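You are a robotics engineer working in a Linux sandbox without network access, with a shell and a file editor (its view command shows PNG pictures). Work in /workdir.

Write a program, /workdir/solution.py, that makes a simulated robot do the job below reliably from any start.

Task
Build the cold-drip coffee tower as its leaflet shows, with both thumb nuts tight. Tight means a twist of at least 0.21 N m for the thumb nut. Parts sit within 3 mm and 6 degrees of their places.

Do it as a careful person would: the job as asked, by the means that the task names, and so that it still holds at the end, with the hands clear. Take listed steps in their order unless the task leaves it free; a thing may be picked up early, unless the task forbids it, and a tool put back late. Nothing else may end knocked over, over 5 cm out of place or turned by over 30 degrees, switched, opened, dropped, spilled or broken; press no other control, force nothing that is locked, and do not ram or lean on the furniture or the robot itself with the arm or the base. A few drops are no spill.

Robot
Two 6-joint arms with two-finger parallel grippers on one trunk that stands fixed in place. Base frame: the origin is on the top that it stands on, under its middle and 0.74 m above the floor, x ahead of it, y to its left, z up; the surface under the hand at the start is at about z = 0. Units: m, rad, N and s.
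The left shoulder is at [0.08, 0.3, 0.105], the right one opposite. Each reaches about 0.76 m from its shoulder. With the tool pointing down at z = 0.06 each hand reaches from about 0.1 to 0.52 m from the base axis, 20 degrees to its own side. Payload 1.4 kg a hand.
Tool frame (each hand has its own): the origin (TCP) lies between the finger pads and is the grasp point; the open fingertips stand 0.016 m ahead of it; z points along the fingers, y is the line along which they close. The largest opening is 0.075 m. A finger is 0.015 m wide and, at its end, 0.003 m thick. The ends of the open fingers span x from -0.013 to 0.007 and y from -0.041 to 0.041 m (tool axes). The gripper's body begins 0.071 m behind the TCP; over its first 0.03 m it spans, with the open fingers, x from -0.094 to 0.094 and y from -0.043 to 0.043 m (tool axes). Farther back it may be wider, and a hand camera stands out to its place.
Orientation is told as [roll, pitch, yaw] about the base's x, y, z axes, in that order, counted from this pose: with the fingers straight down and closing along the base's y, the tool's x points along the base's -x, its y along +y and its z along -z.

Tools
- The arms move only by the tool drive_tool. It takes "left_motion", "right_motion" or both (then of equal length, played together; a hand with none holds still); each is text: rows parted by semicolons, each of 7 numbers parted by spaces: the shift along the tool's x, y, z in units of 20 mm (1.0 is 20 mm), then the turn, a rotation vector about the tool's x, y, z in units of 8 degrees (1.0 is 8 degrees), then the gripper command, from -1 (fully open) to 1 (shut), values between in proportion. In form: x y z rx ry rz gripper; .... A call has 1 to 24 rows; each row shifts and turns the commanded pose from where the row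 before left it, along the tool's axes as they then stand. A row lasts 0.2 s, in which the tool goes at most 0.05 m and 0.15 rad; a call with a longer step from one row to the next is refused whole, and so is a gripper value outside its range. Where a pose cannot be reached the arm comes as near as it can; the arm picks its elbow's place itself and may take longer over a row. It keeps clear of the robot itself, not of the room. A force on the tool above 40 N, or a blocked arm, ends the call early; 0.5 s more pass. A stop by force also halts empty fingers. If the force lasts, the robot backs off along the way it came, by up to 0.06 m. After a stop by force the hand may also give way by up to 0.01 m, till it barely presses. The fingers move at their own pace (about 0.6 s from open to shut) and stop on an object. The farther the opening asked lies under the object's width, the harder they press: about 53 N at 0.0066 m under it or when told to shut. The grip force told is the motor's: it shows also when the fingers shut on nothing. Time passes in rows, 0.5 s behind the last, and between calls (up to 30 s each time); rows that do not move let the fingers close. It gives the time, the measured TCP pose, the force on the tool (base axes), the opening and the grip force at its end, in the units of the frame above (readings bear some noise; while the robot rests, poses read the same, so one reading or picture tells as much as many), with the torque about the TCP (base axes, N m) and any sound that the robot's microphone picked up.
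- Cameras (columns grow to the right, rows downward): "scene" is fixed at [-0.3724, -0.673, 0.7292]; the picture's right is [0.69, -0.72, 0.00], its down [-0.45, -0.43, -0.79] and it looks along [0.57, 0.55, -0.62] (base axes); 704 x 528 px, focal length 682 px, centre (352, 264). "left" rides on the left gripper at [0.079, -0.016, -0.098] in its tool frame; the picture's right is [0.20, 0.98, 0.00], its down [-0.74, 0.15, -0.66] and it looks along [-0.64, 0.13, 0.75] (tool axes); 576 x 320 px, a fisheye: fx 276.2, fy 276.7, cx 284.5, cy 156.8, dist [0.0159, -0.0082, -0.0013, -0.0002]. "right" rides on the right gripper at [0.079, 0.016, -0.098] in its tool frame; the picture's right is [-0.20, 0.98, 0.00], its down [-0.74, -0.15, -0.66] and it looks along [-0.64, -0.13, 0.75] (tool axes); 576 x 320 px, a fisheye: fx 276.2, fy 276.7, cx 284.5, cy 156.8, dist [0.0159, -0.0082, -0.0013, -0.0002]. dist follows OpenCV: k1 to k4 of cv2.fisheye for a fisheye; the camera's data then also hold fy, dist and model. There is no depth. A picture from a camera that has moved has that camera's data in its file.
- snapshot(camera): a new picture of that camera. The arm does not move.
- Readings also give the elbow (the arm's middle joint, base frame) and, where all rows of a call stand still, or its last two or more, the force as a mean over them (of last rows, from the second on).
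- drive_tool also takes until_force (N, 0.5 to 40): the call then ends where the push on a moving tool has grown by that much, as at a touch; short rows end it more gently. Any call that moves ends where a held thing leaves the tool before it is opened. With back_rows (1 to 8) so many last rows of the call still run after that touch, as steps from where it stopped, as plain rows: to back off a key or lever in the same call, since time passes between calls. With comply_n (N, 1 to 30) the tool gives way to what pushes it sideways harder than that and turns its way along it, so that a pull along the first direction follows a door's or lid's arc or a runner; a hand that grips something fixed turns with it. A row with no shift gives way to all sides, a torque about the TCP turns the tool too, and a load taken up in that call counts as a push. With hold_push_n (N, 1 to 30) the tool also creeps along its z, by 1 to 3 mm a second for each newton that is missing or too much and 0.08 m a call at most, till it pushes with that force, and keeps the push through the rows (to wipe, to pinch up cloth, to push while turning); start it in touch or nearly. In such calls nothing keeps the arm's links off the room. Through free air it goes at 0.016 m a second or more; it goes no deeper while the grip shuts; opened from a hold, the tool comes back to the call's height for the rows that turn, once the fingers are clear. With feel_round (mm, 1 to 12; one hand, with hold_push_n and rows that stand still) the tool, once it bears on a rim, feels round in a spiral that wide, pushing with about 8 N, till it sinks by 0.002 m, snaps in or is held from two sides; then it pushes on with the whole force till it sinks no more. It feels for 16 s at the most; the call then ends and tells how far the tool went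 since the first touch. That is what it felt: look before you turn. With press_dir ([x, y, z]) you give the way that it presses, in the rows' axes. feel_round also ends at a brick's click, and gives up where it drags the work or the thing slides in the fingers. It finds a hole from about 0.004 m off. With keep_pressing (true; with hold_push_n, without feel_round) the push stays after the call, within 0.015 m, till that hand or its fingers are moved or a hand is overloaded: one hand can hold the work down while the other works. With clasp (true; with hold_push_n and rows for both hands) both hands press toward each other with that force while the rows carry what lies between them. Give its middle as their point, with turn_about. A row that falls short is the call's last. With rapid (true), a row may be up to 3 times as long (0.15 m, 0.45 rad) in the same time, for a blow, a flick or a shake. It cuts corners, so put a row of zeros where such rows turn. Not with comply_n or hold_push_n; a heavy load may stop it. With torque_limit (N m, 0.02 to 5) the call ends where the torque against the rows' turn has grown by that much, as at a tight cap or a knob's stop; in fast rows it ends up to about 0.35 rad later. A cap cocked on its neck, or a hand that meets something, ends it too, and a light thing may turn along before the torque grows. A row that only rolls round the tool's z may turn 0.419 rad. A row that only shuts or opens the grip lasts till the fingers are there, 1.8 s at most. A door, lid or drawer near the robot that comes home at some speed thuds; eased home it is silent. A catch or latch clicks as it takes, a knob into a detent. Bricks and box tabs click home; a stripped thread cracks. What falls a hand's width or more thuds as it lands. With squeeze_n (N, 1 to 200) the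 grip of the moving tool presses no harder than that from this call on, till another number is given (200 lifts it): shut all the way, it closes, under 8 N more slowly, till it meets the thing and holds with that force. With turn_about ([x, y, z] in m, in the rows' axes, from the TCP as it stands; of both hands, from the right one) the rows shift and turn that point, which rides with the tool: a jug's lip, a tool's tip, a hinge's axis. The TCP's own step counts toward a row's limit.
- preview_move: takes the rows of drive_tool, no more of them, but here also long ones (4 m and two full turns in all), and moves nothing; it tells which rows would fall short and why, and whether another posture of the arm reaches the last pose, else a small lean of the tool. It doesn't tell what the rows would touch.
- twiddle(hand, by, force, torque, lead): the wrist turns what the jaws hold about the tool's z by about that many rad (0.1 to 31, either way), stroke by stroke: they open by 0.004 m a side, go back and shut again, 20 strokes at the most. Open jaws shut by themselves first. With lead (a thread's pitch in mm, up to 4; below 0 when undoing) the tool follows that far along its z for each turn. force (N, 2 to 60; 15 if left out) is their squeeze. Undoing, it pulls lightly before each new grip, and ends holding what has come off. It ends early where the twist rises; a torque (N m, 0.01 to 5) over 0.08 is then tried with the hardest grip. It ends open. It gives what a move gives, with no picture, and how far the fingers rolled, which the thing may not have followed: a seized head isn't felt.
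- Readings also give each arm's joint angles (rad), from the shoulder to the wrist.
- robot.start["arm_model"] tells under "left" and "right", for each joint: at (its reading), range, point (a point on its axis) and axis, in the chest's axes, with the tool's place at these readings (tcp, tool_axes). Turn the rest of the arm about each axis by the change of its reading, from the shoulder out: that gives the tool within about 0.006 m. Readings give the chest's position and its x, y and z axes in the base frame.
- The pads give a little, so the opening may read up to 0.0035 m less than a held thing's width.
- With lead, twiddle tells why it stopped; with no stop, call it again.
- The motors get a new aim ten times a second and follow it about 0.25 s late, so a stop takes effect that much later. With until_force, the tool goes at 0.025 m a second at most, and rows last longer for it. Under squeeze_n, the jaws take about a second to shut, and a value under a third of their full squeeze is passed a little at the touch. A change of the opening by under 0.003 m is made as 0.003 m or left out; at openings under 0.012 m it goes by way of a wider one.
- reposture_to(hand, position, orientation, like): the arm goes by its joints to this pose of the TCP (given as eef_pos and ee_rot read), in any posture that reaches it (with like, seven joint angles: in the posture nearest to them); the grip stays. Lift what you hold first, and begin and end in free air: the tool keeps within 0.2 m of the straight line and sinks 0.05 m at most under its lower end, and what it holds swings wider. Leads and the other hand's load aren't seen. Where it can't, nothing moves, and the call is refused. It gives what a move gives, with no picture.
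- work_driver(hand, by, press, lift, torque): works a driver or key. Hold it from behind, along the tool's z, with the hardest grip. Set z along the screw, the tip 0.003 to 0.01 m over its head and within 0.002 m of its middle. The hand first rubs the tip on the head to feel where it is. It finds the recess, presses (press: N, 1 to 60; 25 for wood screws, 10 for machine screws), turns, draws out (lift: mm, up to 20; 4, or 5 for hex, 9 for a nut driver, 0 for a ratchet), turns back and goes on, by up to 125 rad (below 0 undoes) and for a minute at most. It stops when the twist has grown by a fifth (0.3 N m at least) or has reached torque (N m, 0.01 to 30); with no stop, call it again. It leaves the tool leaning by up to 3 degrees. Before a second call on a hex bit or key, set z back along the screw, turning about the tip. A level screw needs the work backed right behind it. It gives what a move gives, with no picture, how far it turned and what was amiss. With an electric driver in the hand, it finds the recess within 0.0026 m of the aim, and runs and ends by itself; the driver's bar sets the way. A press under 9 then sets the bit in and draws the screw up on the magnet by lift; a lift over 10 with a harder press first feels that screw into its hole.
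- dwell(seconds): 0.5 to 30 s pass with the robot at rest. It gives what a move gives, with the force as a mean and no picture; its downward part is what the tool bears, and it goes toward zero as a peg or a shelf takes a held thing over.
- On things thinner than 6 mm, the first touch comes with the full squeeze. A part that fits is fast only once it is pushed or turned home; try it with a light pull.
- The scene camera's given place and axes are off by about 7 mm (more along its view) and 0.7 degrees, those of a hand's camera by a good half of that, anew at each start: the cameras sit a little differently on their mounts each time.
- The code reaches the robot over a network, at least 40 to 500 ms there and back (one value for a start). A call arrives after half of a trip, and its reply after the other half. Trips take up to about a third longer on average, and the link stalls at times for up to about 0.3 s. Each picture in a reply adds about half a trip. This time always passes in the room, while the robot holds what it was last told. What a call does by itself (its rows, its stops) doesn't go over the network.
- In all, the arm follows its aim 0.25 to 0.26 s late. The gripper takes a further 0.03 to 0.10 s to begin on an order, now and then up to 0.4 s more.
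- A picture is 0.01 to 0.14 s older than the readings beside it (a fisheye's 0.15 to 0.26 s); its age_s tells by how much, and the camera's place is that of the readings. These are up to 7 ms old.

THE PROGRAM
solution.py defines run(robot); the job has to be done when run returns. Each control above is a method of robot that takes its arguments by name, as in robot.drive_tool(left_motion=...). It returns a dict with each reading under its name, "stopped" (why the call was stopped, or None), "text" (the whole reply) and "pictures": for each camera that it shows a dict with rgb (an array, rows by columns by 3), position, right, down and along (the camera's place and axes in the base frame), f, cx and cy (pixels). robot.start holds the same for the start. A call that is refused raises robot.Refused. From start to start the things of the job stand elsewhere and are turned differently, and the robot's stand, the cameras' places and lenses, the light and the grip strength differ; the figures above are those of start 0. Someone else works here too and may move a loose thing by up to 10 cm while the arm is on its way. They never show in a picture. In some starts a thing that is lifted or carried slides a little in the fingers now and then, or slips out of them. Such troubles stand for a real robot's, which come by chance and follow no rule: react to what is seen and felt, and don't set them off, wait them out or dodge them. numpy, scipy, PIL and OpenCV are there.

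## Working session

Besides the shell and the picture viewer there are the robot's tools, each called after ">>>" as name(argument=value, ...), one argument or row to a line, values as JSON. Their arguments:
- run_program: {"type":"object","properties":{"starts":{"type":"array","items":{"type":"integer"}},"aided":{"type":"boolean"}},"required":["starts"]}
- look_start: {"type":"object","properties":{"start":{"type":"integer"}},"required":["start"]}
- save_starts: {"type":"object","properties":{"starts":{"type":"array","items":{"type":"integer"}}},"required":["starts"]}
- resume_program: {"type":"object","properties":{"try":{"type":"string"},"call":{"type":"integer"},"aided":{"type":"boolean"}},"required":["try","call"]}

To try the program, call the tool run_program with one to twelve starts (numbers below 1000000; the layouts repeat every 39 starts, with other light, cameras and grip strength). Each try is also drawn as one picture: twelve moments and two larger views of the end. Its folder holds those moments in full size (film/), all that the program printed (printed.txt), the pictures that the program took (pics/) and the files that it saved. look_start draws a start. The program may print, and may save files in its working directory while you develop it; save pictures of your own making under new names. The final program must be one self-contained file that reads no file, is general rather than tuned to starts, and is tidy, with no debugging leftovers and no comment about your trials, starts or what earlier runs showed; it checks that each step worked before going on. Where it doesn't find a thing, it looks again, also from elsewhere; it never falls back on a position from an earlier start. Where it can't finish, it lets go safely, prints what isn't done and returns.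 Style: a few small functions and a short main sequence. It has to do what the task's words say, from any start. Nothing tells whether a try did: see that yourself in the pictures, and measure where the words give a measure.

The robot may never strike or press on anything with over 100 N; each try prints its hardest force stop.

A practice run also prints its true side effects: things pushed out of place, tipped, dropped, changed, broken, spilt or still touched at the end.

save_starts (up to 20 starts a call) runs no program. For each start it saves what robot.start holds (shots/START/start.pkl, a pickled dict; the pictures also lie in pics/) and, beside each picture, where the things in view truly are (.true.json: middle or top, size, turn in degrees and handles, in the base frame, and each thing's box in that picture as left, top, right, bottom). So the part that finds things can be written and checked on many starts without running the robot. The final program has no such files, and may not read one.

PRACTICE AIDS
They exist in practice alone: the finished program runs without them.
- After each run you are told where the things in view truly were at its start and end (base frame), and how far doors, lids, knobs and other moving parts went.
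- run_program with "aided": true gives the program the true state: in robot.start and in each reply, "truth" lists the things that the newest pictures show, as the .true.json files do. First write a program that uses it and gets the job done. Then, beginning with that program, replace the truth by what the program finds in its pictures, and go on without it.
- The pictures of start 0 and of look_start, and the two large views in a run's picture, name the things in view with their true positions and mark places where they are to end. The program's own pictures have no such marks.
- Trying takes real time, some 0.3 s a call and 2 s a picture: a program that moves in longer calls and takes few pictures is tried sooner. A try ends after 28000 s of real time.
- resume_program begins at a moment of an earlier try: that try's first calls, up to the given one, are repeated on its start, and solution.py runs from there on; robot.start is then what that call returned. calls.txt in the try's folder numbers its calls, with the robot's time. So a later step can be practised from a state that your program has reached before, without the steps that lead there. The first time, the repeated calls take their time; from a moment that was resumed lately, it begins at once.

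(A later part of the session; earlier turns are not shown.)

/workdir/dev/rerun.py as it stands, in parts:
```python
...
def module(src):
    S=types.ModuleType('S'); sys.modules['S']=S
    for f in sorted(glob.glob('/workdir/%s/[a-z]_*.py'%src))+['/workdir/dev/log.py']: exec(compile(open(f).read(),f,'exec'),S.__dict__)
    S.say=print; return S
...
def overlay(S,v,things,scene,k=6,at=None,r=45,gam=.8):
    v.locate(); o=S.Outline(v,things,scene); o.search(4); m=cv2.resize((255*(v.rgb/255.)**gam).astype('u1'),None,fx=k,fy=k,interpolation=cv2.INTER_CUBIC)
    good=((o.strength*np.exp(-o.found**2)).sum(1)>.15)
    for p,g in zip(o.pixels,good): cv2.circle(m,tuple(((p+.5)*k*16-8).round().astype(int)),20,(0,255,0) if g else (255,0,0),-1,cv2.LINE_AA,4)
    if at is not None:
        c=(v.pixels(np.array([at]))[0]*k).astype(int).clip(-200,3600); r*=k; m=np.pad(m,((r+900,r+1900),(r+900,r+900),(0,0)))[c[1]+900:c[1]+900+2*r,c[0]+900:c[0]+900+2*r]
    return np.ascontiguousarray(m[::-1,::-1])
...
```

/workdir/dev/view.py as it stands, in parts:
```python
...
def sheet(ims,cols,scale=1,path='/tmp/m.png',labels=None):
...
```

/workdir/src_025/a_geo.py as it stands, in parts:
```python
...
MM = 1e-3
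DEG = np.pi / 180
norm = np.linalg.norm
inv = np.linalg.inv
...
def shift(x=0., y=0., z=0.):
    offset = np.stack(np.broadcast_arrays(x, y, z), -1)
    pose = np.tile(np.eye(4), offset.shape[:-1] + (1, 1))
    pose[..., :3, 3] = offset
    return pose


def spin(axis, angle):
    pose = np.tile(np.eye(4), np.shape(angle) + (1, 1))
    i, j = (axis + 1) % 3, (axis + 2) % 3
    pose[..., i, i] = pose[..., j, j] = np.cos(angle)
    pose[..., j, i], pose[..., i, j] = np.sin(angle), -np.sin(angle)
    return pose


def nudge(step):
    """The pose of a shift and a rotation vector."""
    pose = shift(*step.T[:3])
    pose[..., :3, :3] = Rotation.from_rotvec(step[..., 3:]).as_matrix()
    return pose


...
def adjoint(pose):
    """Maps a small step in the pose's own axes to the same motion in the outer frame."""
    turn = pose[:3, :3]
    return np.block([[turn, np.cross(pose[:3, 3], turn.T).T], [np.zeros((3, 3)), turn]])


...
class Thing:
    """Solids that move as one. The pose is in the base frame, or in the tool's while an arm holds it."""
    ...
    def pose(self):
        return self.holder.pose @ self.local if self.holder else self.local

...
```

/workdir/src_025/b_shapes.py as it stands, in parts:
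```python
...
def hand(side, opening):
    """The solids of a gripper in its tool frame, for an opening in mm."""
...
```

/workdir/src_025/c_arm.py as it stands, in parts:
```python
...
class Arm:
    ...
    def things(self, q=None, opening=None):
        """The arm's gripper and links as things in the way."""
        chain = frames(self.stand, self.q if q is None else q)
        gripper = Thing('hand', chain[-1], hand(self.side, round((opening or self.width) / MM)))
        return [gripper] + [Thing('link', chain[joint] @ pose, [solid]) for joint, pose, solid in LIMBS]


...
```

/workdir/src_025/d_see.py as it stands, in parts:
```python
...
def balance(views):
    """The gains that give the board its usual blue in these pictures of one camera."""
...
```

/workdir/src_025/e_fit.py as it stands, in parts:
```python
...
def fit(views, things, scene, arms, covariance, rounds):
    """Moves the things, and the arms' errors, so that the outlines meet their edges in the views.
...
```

```bash
cd /workdir && cat src/b_shapes.py; grep -n "def vantage" -A32 src/h_plan.py; cat src/j_nuts.py
```

```text
# Each thing has its origin under its middle, and z along its axis.
SHAPES = {
    'table': [box('table', (-200, 640), (-700, 700), (-30, 0))],
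    'board': [box('blue', (-164, 164), (-429.3, 429.3), (9.9, 10)), box('table', (-165, 165), (-430, 430), (0, 9.9))]
             + [box('vague', (42, 112), ys, (10, 32)) for ys in ((-229, -216), (-172, -159))]
             + [box('vague', xs, (-216, -172), (10, 32)) for xs in ((42, 55), (99, 112))]
             + [box('vague', (x - 3, x + 3), (y - 3, y + 3), (10, 22)) for x in (-100, -35) for y in (-170, -230)],
    'base': [box('vague', (-99, 99), (-54.2, 54.2), (0, 7)),
             box('wood', (-100, 100), (-55, 55), (6, 25), 1.5 * (1 - np.eye(3))), Round('vague', 36.5, 24, 28, 30)]
            + [Round('brass', *part, x=x) for x in (-75, 75) for part in ((4, 25, 216.5), (3, 216.5, 219))],
    'carafe': [Round('glass', 29, 0, 66, 27), Round('glass', 27.5, 0, 3), Round('orange', 29.6, 45.5, 59.5, 28.9)],
    'tube': [Round('dark', 9, 0, 80, 4.5)],
    'shelf': [Round('wood', 36, 0, 10, 21.5)] + [box('wood', xs, (-14, 14), (0, 10), 3.5 * np.eye(3)[:2]) for xs in ((-90, -28), (28, 90))],
    'grounds': [Round('glass', 20, 0, 16), Round('glass', 26, 16, 54, 24)],
    'strainer': [Round('steel', 21.5, 0, 3), Round('steel', 21.7, 3, 45.5, 19.5)],
    'flask': [Round('brass', 2.5, 0, 4), Round('brass', 7, 4, 10.5), Round('glass', 20, 10.5, 20.5), Round('glass', 29, 20.5, 78.5, 27)],
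    'lid': [Round('orange', 25, 0, 7.3), Round('wood', 29, 7.3, 14), Round('brass', 9, 14, 28), Round('brass', 7, 28, 30)],
    'nut': [Round('brass', 8, 0, 4, 4), Round('brass', 13.8, 4, 14, 4)],
    'leaflet': [Hull('paper', [(x, y, z) for x, z in ((-97, 0), (-97, 12), (25, 265), (50, 265), (97, 0)) for y in (-210, 210)])],
    'foot': [box('vague', (-42, 42), (-104, 104), (0, 22)), Round('vague', 48, 22, 140)],
    'mast': [Round('vague', 52, 0, 110), Round('vague', 35, 110, 900)],
}


def finger(side, opening):
    """The tip and the root of a finger, from cuts across it: z, least x and thickness."""
    cuts = [(16, -9, 3), (-22, -40, 13), (-60, -94, 27)]
    return [Hull('dark', [(x, side * (opening / 2 + y), z) for z, back, thick in pair
                          for x in (7, back) for y in (0, thick)]) for pair in zip(cuts, cuts[1:])]


@lru_cache(None)
def hand(side, opening):
    """The solids of a gripper in its tool frame, for an opening in mm."""
    eye = -18 * side
    stalk = [(x, y + dy, z + dz) for x, y, z in ((-15, 0, -125), (88, eye, -113)) for dy in (-6, 6) for dz in (-6, 6)]
    return finger(1, opening) + finger(-1, opening) + [
        box('dark', (-96, 9), (-43, 43), (-88, -60)), box('dark', (-97, -17), (-28, 28), (-112, -88)),
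        Round('dark', 31, -200, -88, x=-44), Hull('dark', stalk),
        box('dark', (76, 102), (eye - 13, eye + 13), (-124, -98))]


def limb(joint, start, end, radius):
    """A link as a rod between two points (x, z) of a joint's frame, in mm."""
    dx, dz = np.subtract(end, start)
    return joint, shift(start[0] * MM, 0, start[1] * MM) @ spin(1, np.arctan2(dx, dz)), Round('dark', radius, -25, np.hypot(dx, dz) + 25)


LIMBS = [limb(1, (0, 0), (0, 264), 45), limb(2, (0, 0), (-60, 50), 45), limb(2, (-60, 50), (-60, 245), 40),
         limb(3, (0, 0), (-50, 70), 40), limb(3, (-65, 74), (0, 74), 35)]
189:def vantage(rig, arm, points, keep_clear=(), across=UP, slope=.45):
190-    """Joint angles from which an arm's camera has a good view of some points, best at right angles to a line."""
191-    count, rng, middle = 20000, rig.rng, np.mean(points, 0)
192-    sight = unit(np.c_[rng.uniform(-.85, .85, count), rng.uniform(-.42, .15, count), np.ones(count)])
193-    reach = rng.uniform(.12, .42, count)
194-    tools = shift(*middle) @ pointing(rng.uniform(-np.pi, np.pi, count), rng.uniform(-.9, 1.1, count)) @ spin(0, rng.normal(0, .35, count))
195-    tools = tools @ shift(*-carry(arm.camera, sight * reach[:, None]).T)
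196-    q, cameras = solve(arm.stand, tools), tools @ arm.camera
197-    seen, lines = carry(inv(cameras), np.array(points)), unit(middle - cameras[:, :3, 3])
198-    cost = reach / .06 + ((lines[:, 2] + slope) / .27) ** 2 + np.nan_to_num(abs(q - arm.q).max(1))
199-    cost += 7 * (unit(lines[:, :2]) @ unit(across[:2])) ** 2
200-    cost += 3 * (abs(seen[..., :2]) > seen[..., 2:] * [1.2, .5]).any(-1).sum(1)
201-    order, space = np.argsort(cost), rig.space(arm, more=keep_clear)
202-    order = order[arm.slack(q[order]) > .06]
203-    order = np.array(list(islice((i for some in np.array_split(order, 60) for i in some[space(q[some]) > .012]), 50)))
204-    screens = [thing for thing in rig.things if thing.kind not in FIXTURES] + rig.other(arm).things()
205-    for i in order:
206-        eye, own = cameras[i, :3, 3], Thing('hand', tools[i], hand(arm.side, 4))
207-        rays = np.vstack([point + np.outer(np.linspace(.03, norm(eye - point) - .025, 30), unit(eye - point)) for point in points])
208-        gaps = np.min([thing.distance(rays) for thing in screens + [own]], 0).reshape(len(points), -1).min(1)
209-        cost[i] += 5 * np.clip(1 - gaps / .008, 0, 1).sum()
210-    return q[order[cost[order].argmin()]] if len(order) else mirrored(arm, PARK)


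# ---------------------------------------------------------------- the thumb nuts

NUT, PITCH, SEATED = .0276, .00125, .205
# The twist as read includes up to 0.17 N m of the joints' friction: readings for a nut that is seated, tight, and more than tight.
SNUG, ENOUGH, PLENTY = .25, .4, .5
CLOCK = spin(2, -np.arange(0, 360, 5) * DEG)


def longest(good):
    """The length and start of the longest unbroken run in a cycle."""
    return max((np.argmin(np.r_[np.roll(good, -i), False]), i) for i in range(len(good)))


def on_rod(nut, height=None):
    """The frame of a nut on its rod, square with the base."""
    return nut.holder.pose @ shift(.075 * np.sign(nut.local[0, 3]), 0, height or nut.local[2, 3])


def sweep(rig, nut):
    """For a long clockwise stroke round a nut: its angle, the arm and its first tool pose in the nut's frame.

    The hands cannot point straight down at that height, so they lean and swing round the rod.
    The less they lean, the better their cameras see the nut.
    """
    options = []
    for arm in rig.arms:
        space = lone_space(rig, arm, NUT, NUT + .014, skip=[nut])
        for tilt in range(35, 70, 5):
            tools, ease = CLOCK @ shift(z=.0135) @ pointing(0, tilt * DEG) @ shift(MM, 0, -.01), np.full(len(CLOCK), 9.)
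            for poses in on_rod(nut) @ tools, on_rod(nut, SEATED + .002) @ tools, backed(on_rod(nut) @ tools, .025):
                ease = tighter(space, poses, ease)
            length, start = longest(ease > .5)
            merit = (length - 1) * (1 - (tilt / 70 - .4) ** 2) * rig.rng.uniform(1, 1 + rig.setbacks / 3)
            options.append((merit, (length - 1) * 5 * DEG, arm, tools[start]))
    return max(options, key=lambda option: option[0])[1:]


def twist_on(arm, nut):
    return arm.torque[2] + np.cross((arm.pose - on_rod(nut))[:3, 3], arm.force)[2]


def twirl(rig, arm, nut, path):
    """Turns a nut quickly; gives its twist up to SNUG, which it has also if it has worked out of the fingers."""
    rig.follow(arm, path, pace=1.25, free=False)
    return min(twist_on(arm, nut), SNUG) if arm.width > .02 else SNUG


def wring(rig, arm, nut, path):
    """Turns a nut slowly, till the twist is plenty or grows no more; gives its peak."""
    aims, twists = arm.aims(paced(path, .3)), [0]
    for i in range(0, len(aims), 4):
        rig.drive({arm: aims[i:i + 4]})
        twists.append(twist_on(arm, nut))
        if twists[-1] > PLENTY or twists[-2] > max(ENOUGH, twists[-1] - .03):
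            break
    rig.relax()
    rig.twists = twists  # DEV
    return max(twists)


def stroke(rig, arm, nut, angle, firm):
    """Grips a nut, turns it and lets go; gives the twist. A firm stroke presses the tower down meanwhile."""
    rig.grip(arm, 0, squeeze_n=200 if firm else 15)
    if abs(arm.width + .0015 - NUT) > .004:
        raise Trouble('the nut is not between the fingers')
    axis, before, angles = on_rod(nut), arm.pose, np.linspace(0, min(angle, 1.2) if firm else angle, 40)
    sink = PITCH * angles / (2 * np.pi) + firm * np.minimum(.02 * angles, .004)
    path, twist = arm.within_reach(solve(arm.stand, axis @ shift(z=-sink) @ spin(2, -angles) @ inv(axis) @ before)), SNUG
    with suppress(Stopped):
        twist = (wring if firm else twirl)(rig, arm, nut, path)
    turned = -step_of(inv(axis) @ arm.pose @ inv(before) @ axis)[5]
    rig.turned = turned  # DEV
    rig.grip(arm, NUT + .014)
    nut.local = shift(z=-PITCH * turned / (2 * np.pi)) @ nut.local
    rig.doubt(nut, (.05, .05, .15, .1, .1, .1))
    rig.doubt(nut.holder, np.multiply(JOGGED, 1 + firm))
    rig.look(arm)
    return twist


def screw(rig, nut):
    """Runs a nut down its thread with a light grip, then turns it firmly till two strokes have found it tight."""
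    angle, arm, start = sweep(rig, nut)
    if angle < 15 * DEG:
        raise Cramped('no room to turn the nut')
    park(rig, rig.other(arm))
    rig.travel(arm, solve(arm.stand, backed(on_rod(nut) @ start, .025)), NUT + .014)
    rig.look(arm)
    twists, free_turn = [0], (nut.local[2, 3] - SEATED) / PITCH * 2 * np.pi
    for turned in np.arange(0, 1.2 * free_turn + 20, angle):
        rig.slide(arm, on_rod(nut) @ start, pace=1.25)
        rig.look(arm)
        confirm(rig, nut.holder)
        rig.creep(arm, on_rod(nut) @ start, [(on_rod(nut) @ start)[:3, 3]], .0012)
        firm = nut.local[2, 3] < SEATED + .0013 or turned > 1.1 * free_turn or twists[-1] >= SNUG
        twists.append(stroke(rig, arm, nut, angle, firm))
        if min(twists[-2:]) > ENOUGH or min(twists[-4:]) > ENOUGH - .05:
            rig.retreat(arm, .025)
            return nut
    raise Trouble('the nut does not get tight')
```

```bash
cd /workdir && cat src/d_see.py | cut -c1-200; grep -n "class Guess" -A95 src/g_find.py | cut -c1-200; cat dev/view.py
```

```text
# ---------------------------------------------------------------- pictures

# Each material's mean and spread in red against blue, in greenness and in brightness, all as logarithms.
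TINTS = {
    'blue': [(-.42, .028, 4.85), (.05, .016, .3)], 'table': [(.41, .066, 5.), (.08, .02, .3)],
    'wood': [(.5, -.018, 4.25), (.16, .026, .4)], 'brass': [(1.15, .32, 4.35), (.32, .11, .5)],
    'glass': [(-.15, .085, 5.1), (.12, .028, .3)], 'orange': [(.74, .087, 5.), (.09, .024, .32)],
    'steel': [(-.06, 0, 4.7), (.1, .025, .5)], 'dark': [(-.04, 0, 3.7), (.11, .028, .45)],
    'paper': [(.06, .025, 5.25), (.08, .02, .25)]}
COLOURS = [*TINTS, 'vague']
ALIKE = [('steel', 'dark', .7), ('dark', 'steel', .3), ('glass', 'paper', .3)]
GAMMA = 2.
BLUE = np.array([100, 128, 152])


def materials(rgb):
    """For each pixel, how likely it shows each material."""
    red, green, blue = np.log(np.moveaxis(rgb, -1, 0) + 8)
    tint = np.array([red - blue, green - (red + blue) / 2, (red + green + blue) / 3])
    likely = np.array([(1 + sum(((value - mean) / spread) ** 2 for value, mean, spread in zip(tint, *each)) / 6) ** -4.5
                       / float(np.prod(each[1])) for each in TINTS.values()])
    likely /= likely.sum(0) + 3
    for material, like, part in ALIKE:
        likely[COLOURS.index(material)] += part * likely[COLOURS.index(like)] * (1 - likely[COLOURS.index(material)])
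    return np.moveaxis(likely, 0, -1)


def balance(views):
    """The gains that give the board its usual blue in these pictures of one camera."""
    seen = []
    for view in views:
        pixels = np.mgrid[40:536:4, 2:320:4].reshape(2, -1).T
        rays = view.rays(pixels) @ view.pose[:3, :3].T
        ground = view.pose[:3, 3] + rays * (view.pose[2, 3] / np.maximum(-rays[:, 2:], 1e-3))
        rgb = view.rgb[pixels[:, 1], pixels[:, 0]].astype(float)
        seen.append(rgb[(abs(ground[:, :2] - [.32, 0]) < [.2, .6]).all(1) & (rgb[:, 2] > 1.18 * rgb[:, 0] + 4)])
    return np.float32(BLUE / np.median(np.vstack(seen), 0))


class View:
    """A hand camera's picture, with the state of the robot when it was taken."""

    def __init__(self, arm, picture, arms):
        self.arm, self.rgb = arm, picture['rgb']
        self.focal, self.centre = np.array([picture['f'], picture['fy']]), np.array([picture['cx'], picture['cy']])
        self.lens = np.r_[picture['dist'][::-1], 1]
        self.joints = {each: (each.reading, each.map) for each in arms}
        self.limbs = arm.things()[:3] + [thing for each in arms if each is not arm for thing in each.things()]
        self.noise, self.astray = np.zeros(6), False
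        self.locate()

    @cached_property
    def image(self):
        return np.uint16(np.minimum(cv2.GaussianBlur((self.rgb * self.arm.gains) ** GAMMA, (0, 0), .6), 65535))

    @cached_property
    def materials(self):
        return np.vstack([np.uint8(255 * materials(np.float32(strip) ** (1 / GAMMA))) for strip in np.split(self.image, 8)])

    def inside(self, pixels):
        return (abs(pixels - self.centre) < self.centre - 4).all(-1) & (norm(pixels - self.centre, axis=-1) < 290)

    def tool(self, arm):
        """An arm's tool pose, and its motion for a unit of each of the arm's errors but the mount's."""
        reading, error_map = self.joints[arm]
        q = reading + error_map @ arm.errors[:WOBBLE.stop] + self.noise * (arm is self.arm)
        return frames(arm.stand, q)[-1], np.hstack([twists(arm.stand, q) @ error_map, adjoint(arm.stand)])

    def locate(self):
        """Sets the camera's pose, and gives its motion for a unit of each of the arm's error terms."""
        tool, motion = self.tool(self.arm)
        self.pose, self.limbs[0].local = tool @ self.arm.camera, tool
        return np.hstack([motion, adjoint(self.pose)])

    def pixels(self, points):
        """Where points of the base frame lie in the picture."""
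        points = (points - self.pose[:3, 3]) @ self.pose[:3, :3]
        out = np.hypot(points[:, 0], points[:, 1]) + 1e-12
        angle = np.minimum(np.arctan2(out, points[:, 2]), 1.5)
        return points[:, :2] * (angle * np.polyval(self.lens, angle ** 2) / out)[:, None] * self.focal + self.centre

    def rays(self, pixels):
        """The lines of sight of pixels, in the camera's axes."""
        flat = (pixels - self.centre) / self.focal
        angle = out = norm(flat, axis=1) + 1e-12
        for _ in range(4):
            angle = out / np.polyval(self.lens, angle ** 2)
        return np.c_[flat * (np.sin(angle) / out)[:, None], np.cos(angle)]

    def pose_of(self, thing):
        return self.tool(thing.holder)[0] @ thing.local if thing.holder in self.joints else thing.pose

    def cast(self, things, rays):
        """The distance, thing's number and colour that each ray from the camera meets first."""
        reach, owner, colour = np.full(len(rays), np.inf), np.full(len(rays), -1), np.full(len(rays), -1)
        intos = inv([self.pose_of(thing) for thing in things]) @ self.pose
        middles = ((np.array([thing.middle for thing in things]) - intos[:, :3, 3])[:, None] @ intos[:, :3, :3])[:, 0]
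        clear = (middles ** 2).sum(1) - [thing.radius ** 2 for thing in things]
        for number in np.flatnonzero((clear < 0) | ((middles @ rays.T).max(1, initial=0) ** 2 > clear)):
            met, shown = things[number].meet(intos[number, :3, 3], rays @ intos[number, :3, :3].T)
            first = met < reach
            reach[first], owner[first], colour[first] = met[first], number, shown[first]
        return reach, owner, colour

    def own_hand(self):
        """The pixels that the camera's own fingers and palm cover."""
        mask = np.zeros(self.rgb.shape[:2], np.uint8)
        for solid in self.limbs[0].solids[:5]:
            spots = self.pixels(carry(self.limbs[0].pose, solid.points))
            cv2.fillConvexPoly(mask, cv2.convexHull(spots.round().astype(np.int32)), 1)
        return mask


def matches(views):
    """Features seen in two pictures: the pictures' numbers and the two lines of sight."""
    sift = cv2.SIFT_create(1200, contrastThreshold=.012, enable_precise_upscale=True)
    features, pairs = [], []
    for view in views:
        free = np.uint8(cv2.dilate(view.own_hand(), np.ones((25, 25))) == 0)
        free[:, :30] = free[:, -35:] = 0
        spots, marks = sift.detectAndCompute(cv2.cvtColor(view.rgb, cv2.COLOR_RGB2GRAY), free)
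        features.append((view.rays(np.array([spot.pt for spot in spots])), np.sqrt(marks / marks.sum(1)[:, None])))
    for i, (rays, marks) in enumerate(features):
        for j, (other_rays, other_marks) in enumerate(features[:i]):
            gaps = 2 - 2 * marks @ other_marks.T
            best, two = gaps.argmin(1), np.partition(gaps, 1, axis=1)
            good = (two[:, 0] < .55 * two[:, 1]) & (gaps.argmin(0)[best] == np.arange(len(best)))
            if good.sum() >= 8:
                pairs.append(np.c_[np.tile([i, j], (good.sum(), 1)), rays[good], other_rays[best[good]]])
    return np.vstack(pairs)


def calibrate(arms, views):
    """Sets the arms' errors so that the lines of sight of matched features meet; gives their covariance."""
    pairs = matches(views)
    first, second = pairs[:, :2].T.astype(int)
    size, columns = len(SPREAD), (pairs[:, :2, None].astype(int) * 6 + np.arange(6)).ravel()
    spread = np.r_[SPREAD, SPREAD, np.tile(SPREAD[WOBBLE], len(views))]
    state = np.zeros(len(spread))
    for turn in range(22):
        motion = np.zeros((len(views), 6, len(state)))
        for i, view in enumerate(views):
            own = view.locate()
            motion[i, :, arms.index(view.arm) * size:][:, :size] = own
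            motion[i, :, 2 * size + 6 * i:][:, :6] = own[:, WOBBLE]
        poses = np.array([view.pose for view in views])
        a, b = [(poses[index, :3, :3] @ rays[..., None])[..., 0] for index, rays in ((first, pairs[:, 2:5]), (second, pairs[:, 5:]))]
        from_a, from_b = poses[first, :3, 3], poses[second, :3, 3]
        across_a, across_b = np.cross(from_b - from_a, a), np.cross(b, from_b - from_a)
        scale = norm(np.c_[across_a, across_b], axis=1)
        miss = (across_a * b).sum(1) / scale
        pull = np.cross(a, b) - (miss / scale)[:, None] * (np.cross(a, across_a) + np.cross(across_b, b))
        slope = np.c_[-pull, np.cross(a, across_b) - np.cross(from_a, pull), pull, np.cross(b, across_a) + np.cross(from_b, pull)]
        width = max(.0015, .05 * .75 ** turn)
        weight = 1 / (1 + (miss / width) ** 2) / width
        slope = sparse.csr_matrix(((slope * (weight / scale)[:, None]).ravel(), columns, np.arange(len(miss) + 1) * 12),
                                  (len(miss), 6 * len(views)))
        motion = motion.reshape(-1, len(state))
        information = motion.T @ (slope.T @ slope).toarray() @ motion + np.diag(spread ** -2)
        state -= np.linalg.solve(information, motion.T @ (slope.T @ (miss * weight)) + state / spread ** 2)
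        for arm, errors in zip(arms, state[:2 * size].reshape(2, -1)):
            arm.errors = errors.copy()
            arm.correct()
        for view, noise in zip(views, state[2 * size:].reshape(-1, 6)):
            view.noise = noise
    for view in views:
        view.locate()
    return inv(information)[:2 * size, :2 * size]
133:class Guess:
134-    """A thing fitted alone to the views, starting from a pose, with a score for how well it accounts for them."""
135-
136-    def __init__(self, kind, pose, views, scene, level=False):
137-        self.thing = thing = Thing(kind, pose)
138-        self.views, self.support, self.clarity = showing(views, thing, scene), 0, 0
139-        spread = [8, 8, .1, .01, .01, 1.5] if kind in FIXTURES else [3, 3, .2, .05, .05, 5] if level else [3, 3, 3, 5, 5, 5]
140-        root = adjoint(shift(*thing.middle)) * np.multiply(spread, [MM] * 3 + [DEG] * 3)
141-        if self.views:
142-            count, coloured, sharp = fit(self.views, [thing], scene, [], root @ root.T, 4)[1][thing]
143-            self.support = coloured * count / (count + 20) * (1.12 if level else 1)
144-            self.clarity = (coloured + sharp) / 2 * count / (count + 20)
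145-        self.rate(scene)
146-
147-    def rate(self, scene):
148-        self.area = explained(self.views, self.thing, scene)
149-        self.score = self.support * self.area * plausible(self.thing, scene)
150-
151-
152-def levelled(thing, scene):
153-    """The pose of a nearly upright thing when it stands level on what is under its middle."""
154-    x, y, z = thing.centre
155-    heights = [z - other.meet(carry(inv(other.pose), np.array([[x, y, z]]))[0], -other.pose[2:3, :3])[0][0] for other in scene]
156-    return shift(x, y, max(0, *heights)) @ spin(2, np.arctan2(thing.pose[1, 0], thing.pose[0, 0])) @ shift(*-thing.middle * [1, 1, 0])
157-
158-
159-def flipped(thing):
160-    """A thing's pose with its bulkiest part the other way up."""
161-    bulk = shift(*max(thing.solids, key=lambda solid: len(solid.points)).ball[0])
162-    return thing.pose @ bulk @ spin(0, np.pi) @ inv(bulk)
163-
164-
165-def coloured(guess):
166-    """How well the pictures show the solids of a guess in their colours; the small ones count as much as the large."""
167-    shares = [0]
168-    for view, solid in product(guess.views, guess.thing.solids):
169-        spots = view.pixels(carry(guess.thing.pose, .7 * solid.points + .3 * solid.ball[0]))
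170-        column, row = spots[view.inside(spots)].round().astype(int).T
171-        shares.append(view.materials[row, column, COLOURS.index(solid.colour)].sum() / len(spots))
172-    return np.mean(shares)
173-
174-
175-def bore_shade(views, pose):
176-    """How much darker than its rim the upper mouth of a nut's bore shows; its outline is alike either way up."""
177-    rings = spin(2, np.arange(12) * np.pi / 6)[:, :3, 0] * np.array([.003, .006])[:, None, None] + [0, 0, .014 * (pose[2, 2] > 0)]
178-    reds = [ndimage.map_coordinates(view.rgb[..., 0] + 8., view.pixels(carry(pose, np.vstack(rings))).T[::-1], order=1, mode='nearest')
179-            for view in views]
180-    return np.diff(np.log(reds).reshape(-1, 2, 12).mean((0, 2)))[0]
181-
182-
183-def polished(best, scene, rng):
184-    """The best of a guess and of fits that start near it."""
185-    kind, middle = best.thing.kind, shift(*best.thing.middle)
186-    tries, lean = {'board': (12, 0), 'leaflet': (12, 0), 'nut': (36, .6)}.get(kind, (7, .12))
187-    for axis in np.eye(3)[[0, 1, 0]] if kind in FIXTURES else ():
188-        row = [Guess(kind, shift(*axis * way) @ best.thing.pose, best.views, scene) for way in np.arange(-.09, .1, .015) if best.support < .52]
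189-        best = max([best] + row, key=lambda guess: guess.score)
190-    for _ in range(tries):
191-        if best.support > .72:
192-            break
193-        step = rng.normal(0, [.002, .002, .002, lean, lean, .05] if lean else [.015, .015, 0, 0, 0, .03])
194-        best = max(best, Guess(kind, best.thing.pose @ middle @ nudge(step) @ inv(middle), best.views, scene), key=lambda guess: guess.score)
195-    if best.thing.pose[2, 2] < .8 and kind in HOLDS:
196-        best = max(best, Guess(kind, flipped(best.thing), best.views, scene), key=lambda guess: guess.score * coloured(guess))
197-    if best.thing.pose[2, 2] > .85:
198-        best = max(best, Guess(kind, levelled(best.thing, scene), best.views, scene, True), key=lambda guess: guess.score)
199-    return best
200-
201-
202-def haunts(rig, thing):
203-    """Where a thing that has gone missing may be: where it was last seen, where it stood before, and in the tower."""
204-    poses = [] if thing.rested is None else [thing.pose, thing.rested]
205-    for step in STEPS:
206-        if poses and step.kind == thing.kind and rig.one('base') in rig.things:
207-            poses += [rig.one('base').pose @ shift(step.x * MM, 0, z * MM) for z in range(int(step.seat), int(step.rim) + 7, 6)]
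208-    return poses
209-
210-
211-def find(rig, views, kinds, need):
212-    """Looks in the views for the lost things of some kinds; tells whether any showed with the needed support."""
213-    for view in views:
214-        view.locate()
215-    scene, wanted, count = rig.things + rig.fixed, [thing for thing in rig.lost if thing.kind in kinds], len(rig.lost)
216-    cell = .008 if all(thing.kind in ('base', *FIXTURES) for thing in wanted) else .0045
217-    votes = Votes(views, [thing for thing in scene if thing.kind not in ('table', 'board')], cell)
218-    options = [Guess(thing.kind, pose, views, scene) for thing in wanted for pose in haunts(rig, thing)]
219-    for kind in sorted({thing.kind for thing in wanted}):
220-        found = [guess for attitude in ATTITUDES[:POSTURES.get(kind, 4)] for guess in guesses(votes, kind, *attitude, rig.rng)]
221-        options += [Guess(kind, pose, views, scene) for cost, pose in found if cost < min(cost for cost, _ in found) + .27]
222-    while options:
223-        best = max(options, key=lambda guess: guess.score)
224-        options = [guess for guess in options if guess is not best and (guess.thing.kind != best.thing.kind or guess.thing.kind not in FIXTURES)]
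225-        best = polished(best, scene, rig.rng) if best.support > .17 and best.score > 0 else best
226-        rig.guesses = getattr(rig, 'guesses', []) + [best]  # DEV
227-        if best.support > need and best.score > 0:
228-            thing = next(thing for thing in rig.lost if thing.kind == best.thing.kind)
import pickle,sys,glob,numpy as np,cv2
def folder(n,s=None): return sorted(glob.glob('/workdir/runs/%03d_%s'%(n,'*' if s is None else 'start%d'%s)))[0]
def load(n,s=None):
    d=folder(n,s); log=pickle.load(open(d+'/log.pkl','rb'))
    for i,e in enumerate(log):
        for c,p in e[2].get('pictures',{}).items(): p['rgb']=cv2.imread(d+('/v%04d.png'%i if i else '/s_%s.png'%c))[...,::-1].copy()
    return log
def shots(log):
    out=[];r=log[0][2]
    for i,e in enumerate(log):
        if 'left_eef_pos' in e[2]: r=e[2]
        if e[0]=='snapshot': c=e[1]['camera']; out.append(dict(i=i,cam=c,pic=e[2]['pictures'][c],r=r,truth=e[2].get('truth'),cmd=e[3]))
    return out
def sheet(ims,cols,scale=1,path='/tmp/m.png',labels=None):
    ims=[cv2.resize(np.ascontiguousarray(m),None,fx=scale,fy=scale,interpolation=cv2.INTER_CUBIC if scale>1 else cv2.INTER_AREA) for m in ims]
    H=max(m.shape[0] for m in ims);W=max(m.shape[1] for m in ims)
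    S=np.zeros((H*(-(-len(ims)//cols)),W*cols,3),np.uint8)
    for i,m in enumerate(ims):
        if m.ndim==2: m=np.dstack([m]*3)
        if labels is not None: cv2.putText(m,str(labels[i]),(3,16),0,.55,(255,255,0),2)
        S[i//cols*H:i//cols*H+m.shape[0],i%cols*W:i%cols*W+m.shape[1]]=m
    cv2.imwrite(path,S[...,::-1])
```

```bash
cd /workdir && export OMP_NUM_THREADS=1 OPENBLAS_NUM_THREADS=1 && grep -n "class Thing" -A50 src/a_geo.py | cut -c1-170; grep -n "def things" -A12 src/c_arm.py; grep -n "self.camera\|SPREAD =\|WOBBLE" src/c_arm.py | head
```

```text
229:class Thing:
230-    """Solids that move as one. The pose is in the base frame, or in the tool's while an arm holds it."""
231-
232-    def __init__(self, kind, pose, solids=None):
233-        self.kind, self.local, self.holder = kind, pose, None
234-        self.rested, self.missed, self.unclear = None, 0, False
235-        self.solids = solids or SHAPES[kind]
236-        self.points = np.vstack([solid.points for solid in self.solids])
237-        self.middle = (self.points.min(0) + self.points.max(0)) / 2
238-        self.radius = 1.03 * norm(self.points - self.middle, axis=1).max()
239-
240-    @property
241-    def pose(self):
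242-        return self.holder.pose @ self.local if self.holder else self.local
243-
244-    @property
245-    def centre(self):
246-        return carry(self.pose, self.middle[None])[0]
247-
248-    def distance(self, points):
249-        inside = carry(inv(self.pose), points)
250-        return np.min([solid.distance(inside) for solid in self.solids], 0)
251-
252-    def meet(self, eye, rays):
253-        """How far rays in the thing's own frame go till they meet it, and the colour there."""
254-        reach, colour = np.full(len(rays), np.inf), np.full(len(rays), -1)
255-        for solid in self.solids:
256-            centre, radius = solid.ball
257-            clear = (centre - eye) @ (centre - eye) - radius ** 2
258-            near = np.flatnonzero(rays @ (centre - eye) > (clear ** .5 if clear > 0 else -np.inf))
259-            if len(near):
260-                met = solid.hit(eye, rays[near])
261-                first = met < reach[near]
262-                reach[near[first]], colour[near[first]] = met[first], COLOURS.index(solid.colour)
263-        return reach, colour
110:    def things(self, q=None, opening=None):
111-        """The arm's gripper and links as things in the way."""
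112-        chain = frames(self.stand, self.q if q is None else q)
113-        gripper = Thing('hand', chain[-1], hand(self.side, round((opening or self.width) / MM)))
114-        return [gripper] + [Thing('link', chain[joint] @ pose, [solid]) for joint, pose, solid in LIMBS]
115-
116-
117-def paced(path, pace=1.):
118-    """Samples a dense joint path at the rate of rows, easing in and out."""
119-    poses = frames(shift(), path)[-1]
120-    steps = step_of(inv(poses[:-1]) @ poses[1:])
121-    cost = np.max([norm(steps[:, :3], axis=1) / .04, norm(steps[:, 3:], axis=1) / .11,
122-                   abs(np.diff(path, axis=0)).max(1) / .16], 0)
11:SPREAD = np.r_[.02, .02, .03, .04, .04, .04, [.003] * 6, 1e-5, .03, .03, .06, .1, .3,
13:WOBBLE, STAND, MOUNT = slice(18, 24), slice(24, 30), slice(30, 36)
49:        self.q = self.reading + self.map @ self.errors[:WOBBLE.stop]
79:        return np.clip(q + lead - self.error_map(q, lead) @ self.errors[:WOBBLE.stop], LOW + .025, HIGH - .025)
```

```bash
cd /workdir && export OMP_NUM_THREADS=1 OPENBLAS_NUM_THREADS=1 && cat > dev/endfit.py <<'E'
# measures the finished tower in the last pictures of a run without logs
import sys,glob,re,json,types,numpy as np,cv2
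sys.path.insert(0,'/workdir/dev')
from rerun import module,overlay,sheet
S=module('src'); MM,DEG=S.MM,S.DEG
class Free(S.View):
    def __init__(s,f,arm):
        j=json.load(open(f[:-3]+'json')); s.arm=arm; s.rgb=cv2.imread(f)[...,::-1].copy(); s.name=f.split('/')[-1]
        s.focal,s.centre=np.array([j['f'],j['fy']]),np.array([j['cx'],j['cy']]); s.lens=np.r_[j['dist'][::-1],1]; s.joints={}
        s.pose=np.eye(4); s.pose[:3]=np.c_[j['right'],j['down'],j['along'],j['position']]
        u,_,v=np.linalg.svd(s.pose[:3,:3]); s.pose[:3,:3]=u@v
        side=1 if 'left' in f else -1
        right=np.array([.2*side,.98,0]); along=np.array([-.64,.13*side,.75]); cam=np.eye(4); cam[:3]=np.c_[right,np.cross(along,right),along,[.079,-.016*side,-.098]]
        u,_,v=np.linalg.svd(cam[:3,:3]); cam[:3,:3]=u@v; s.cam=cam
        s.limbs=[S.Thing('hand',s.pose@S.inv(cam),S.hand(side,4))]
    def locate(s): s.limbs[0].local=s.pose@S.inv(s.cam)
def pics(run,start):
    return sorted(glob.glob('/workdir/runs/%03d_start%d/pics/*t.png'%(run,start)),key=lambda f:int(f.split('/')[-1].split('_')[0]))
def tower(pose):
    base=S.Thing('base',pose); things=[base]
    for st in S.STEPS:
        t=S.Thing(st.kind,S.shift(st.x*MM,0,(205 if st.kind=='nut' else st.seat)*MM)); t.holder=base; things.append(t)
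    return things
def cov(things,spreads):
    B=[]
    for t in things:
        r=S.adjoint(S.shift(*t.middle))*np.multiply(spreads.get(t.kind,[.3,.3,.3,.1,.1,.1]),[MM]*3+[DEG]*3); B.append(r@r.T)
    return S.block_diag(*B)
def load(run,start,x,y,yaw,last=4):
    fs=pics(run,start); arms={}
    for n in 'left','right':
        arms[n]=types.SimpleNamespace(); arms[n].gains=S.balance([Free(f,None) for f in fs[:32] if n in f])
    views=[Free(f,arms['left' if 'left' in f else 'right']) for f in fs[-last:]]
    true=S.shift(x,y,.0105)@S.spin(2,yaw*DEG); rng=np.random.default_rng(0)
    for v in views:
        best=None
        for k in range(24):
            T=tower(v.pose@S.nudge(rng.normal(0,[.004]*3+[.035]*3)*(k>0))@S.inv(v.pose)@true) if best is None or best[0]<.5 else tower(best[1]@S.nudge(rng.normal(0,[.002]*3+[.005]*3)))
            for sp in ([15,15,15,3,3,3],[4,4,4,1,1,1]):
                _,f=S.fit([v],T,T,[],cov(T,{'base':sp}),4)
            n=sum(c for c,_,_ in f.values()); sc=sum(c*a for c,a,_ in f.values())/max(n,1)*n/(n+50)
            if best is None or sc>best[0]: best=(sc,T[0].pose)
            if best[0]>.55 and k>3: break
        v.pose=true@S.inv(best[1])@v.pose; v.locate(); v.score=best[0]
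    return views,true
if __name__=='__main__':
    views,true=load(25,298,.2193,-.0663,48); import pickle
    print([round(v.score,2) for v in views])
    print('true strainer',(S.inv(true)@[.222,-.068,0,1])[:2]/MM,'grounds',(S.inv(true)@[.221,-.067,0,1])[:2]/MM)
    for name,vs in [('all',views)]+[(v.name,[v]) for v in views]:
      for sp in .5,2:
        T=tower(true); _,f=S.fit(vs,T,T,[],cov(T,{k:[sp,sp,.3,.1,.1,.1] for k in('strainer','grounds','flask','lid','carafe')}),4)
        print(name,sp,*['%s %s %d/%.2f'%(t.kind,(t.local[:2,3]/MM).round(1),*f[t][:2]) for t in T if t.kind in('grounds','strainer')])
    T=tower(true); S.fit(views,T,T,[],cov(T,{k:[2,2,.3,.1,.1,.1] for k in('strainer','grounds','flask','lid','carafe')}),4)
    sheet([overlay(S,v,T,T,at=T[6].centre,r=60,k=5) for v in views],2,path='/tmp/m.png')
E
time python3 dev/endfit.py
```

```text
[np.float64(0.68), np.float64(0.58), np.float64(0.58), np.float64(0.6)]
true strainer [ 0.5433 -3.144 ] grounds [ 0.6173 -1.7317]
all 0.5 grounds [ 0.4 -0.5] 234/0.62 strainer [0.3 0. ] 84/0.37
all 2 grounds [ 0.4 -1. ] 235/0.63 strainer [ 0.8 -1.1] 85/0.40
1080_left.png 0.5 grounds [ 0.2 -0.4] 74/0.64 strainer [0.2 0. ] 18/0.72
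1080_left.png 2 grounds [ 0.1 -1.3] 76/0.70 strainer [0.4 0.3] 20/0.76
1085_right.png 0.5 grounds [0. 0.] 0/0.00 strainer [0. 0.] 0/0.00
1085_right.png 2 grounds [0. 0.] 0/0.00 strainer [0. 0.] 0/0.00
1090_left.png 0.5 grounds [ 0.3 -0.2] 72/0.62 strainer [ 0. -0.] 25/0.46
1090_left.png 2 grounds [ 0.7 -1.3] 66/0.65 strainer [ 0.2 -0.2] 25/0.47
1096_right.png 0.5 grounds [0.5 0. ] 89/0.62 strainer [ 0. -0.] 41/0.13
1096_right.png 2 grounds [0.9 0.9] 89/0.65 strainer [ 1.6 -0.6] 40/0.26
real	0m8.060s
user	0m7.494s
sys	0m0.240s
```

View /tmp/m.png

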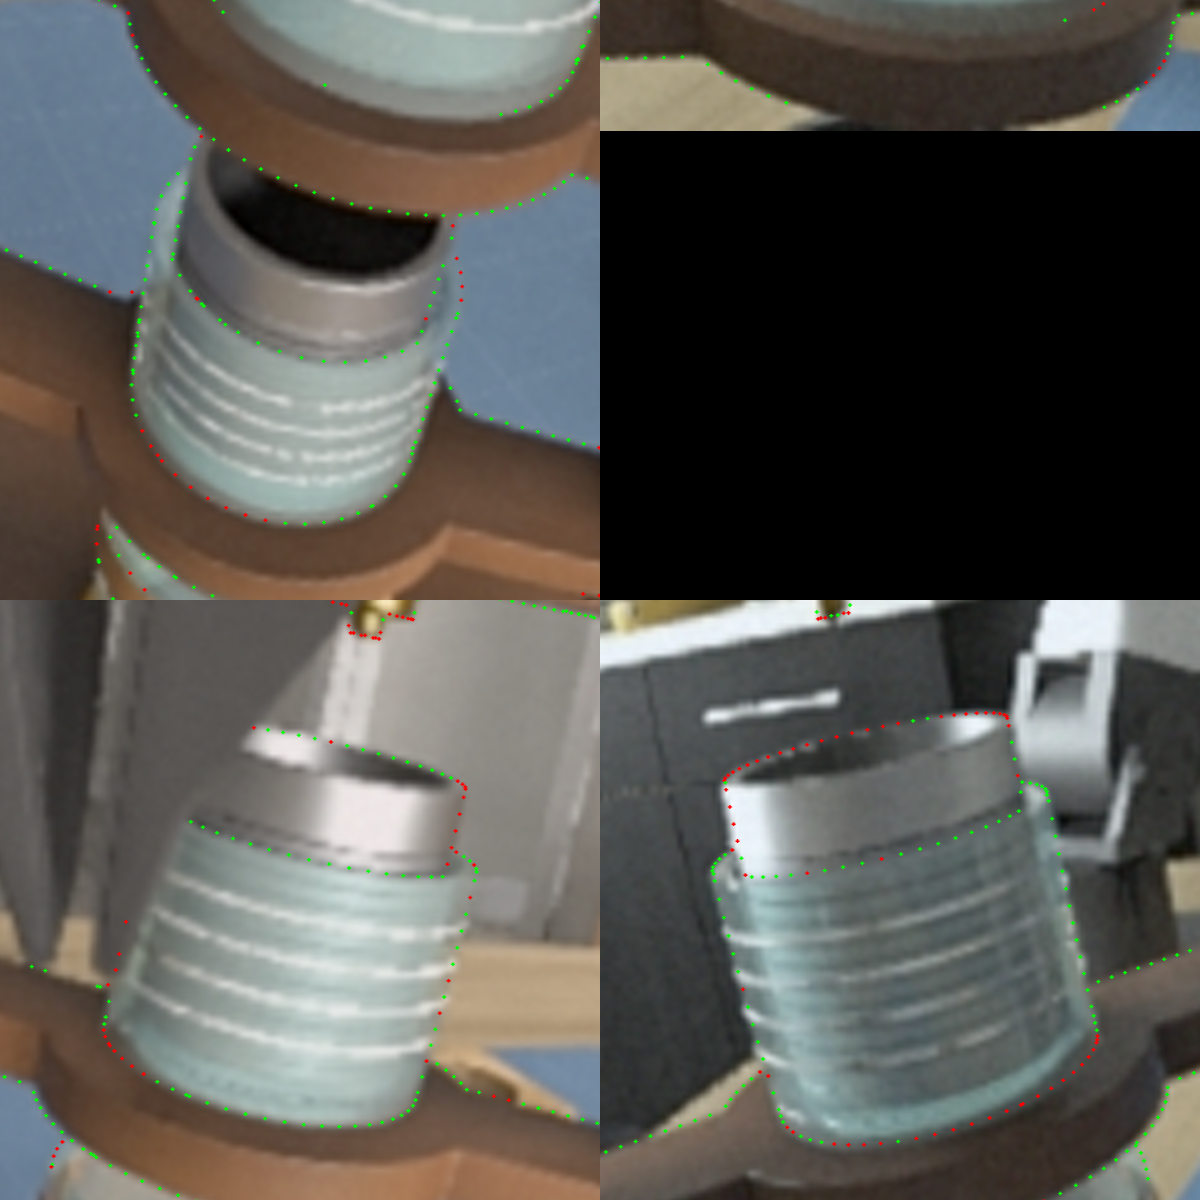

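```bash
cd /workdir && export OMP_NUM_THREADS=1 OPENBLAS_NUM_THREADS=1 && cat > /tmp/t1.py <<'E'
import sys; sys.path.insert(0,'/workdir/dev')
from endfit import *
import pickle
views,true=load(25,298,.2193,-.0663,48,last=44)
keep=[]
for v in views:
    T=tower(true); _,f=S.fit([v],T,T,[],cov(T,{k:[2,2,.3,.1,.1,.1] for k in('strainer','grounds','flask','lid','carafe')}),4)
    e=(S.inv(true)@v.pose)[:3,3]-[0,0,.16]; az=np.degrees(np.arctan2(e[1],e[0]))
    if f[T[6]][0]>10 and v.score>.4:
        keep.append(v); print(v.name,'%.2f az %.0f el %.0f d %.2f'%(v.score,az,np.degrees(np.arcsin(e[2]/S.norm(e))),S.norm(e)),*['%s %s %d/%.2f/%.2f'%(t.kind[:2],(t.local[:2,3]/MM).round(1),*f[t]) for t in T if t.kind in('grounds','strainer')])
T=tower(true); S.fit(keep,T,T,[],cov(T,{k:[2,2,.3,.1,.1,.1] for k in('strainer','grounds','flask','lid','carafe')}),4); print([(t.local[:2,3]/MM).round(1) for t in T[5:7]])
sheet([overlay(S,v,T,T,at=T[6].centre,r=50,k=4) for v in keep[:12]],4,path='/tmp/m.png',labels=[v.name for v in keep])
E
time python3 /tmp/t1.py
```

```text
950_left.png 0.42 az 17 el 18 d 0.22 gr [ 0.5 -0.1] 32/0.73/0.78 st [-0.3  0.8] 27/0.53/0.67
956_left.png 0.43 az 17 el 18 d 0.22 gr [ 0.1 -0.2] 35/0.75/0.81 st [-0.4  1. ] 29/0.49/0.56
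1023_left.png 0.50 az 77 el 31 d 0.24 gr [-0.  -1.5] 74/0.66/0.57 st [ 1.  -0.3] 32/0.41/0.52
1027_left.png 0.52 az 77 el 30 d 0.24 gr [ 0.  -1.6] 75/0.66/0.60 st [ 0.9 -0.6] 31/0.38/0.46
1030_left.png 0.51 az 77 el 30 d 0.24 gr [ 0.  -1.4] 75/0.63/0.55 st [ 1.1 -0. ] 35/0.43/0.50
1032_right.png 0.56 az -166 el 38 d 0.15 gr [-0.4 -0.7] 12/0.80/0.72 st [-0.2 -2.7] 15/0.80/0.85
1033_left.png 0.54 az 77 el 30 d 0.24 gr [ 0.2 -1.5] 75/0.64/0.56 st [1.  0.1] 35/0.35/0.47
1036_left.png 0.56 az 77 el 30 d 0.24 gr [ 0.1 -1.2] 74/0.64/0.54 st [ 1.  -0.4] 33/0.41/0.55
1080_left.png 0.68 az 92 el 40 d 0.23 gr [ 0.1 -1.3] 76/0.70/0.65 st [0.4 0.3] 20/0.76/0.76
1090_left.png 0.58 az 97 el 8 d 0.21 gr [ 0.7 -1.3] 66/0.65/0.60 st [ 0.2 -0.2] 25/0.47/0.69
1096_right.png 0.60 az -101 el 8 d 0.21 gr [0.9 0.9] 89/0.65/0.58 st [ 1.6 -0.6] 40/0.26/0.55
[array([ 0.3, -0.8]), array([ 0.8, -2.4])]
real	2m4.163s
user	2m3.485s
sys	0m0.174s
```

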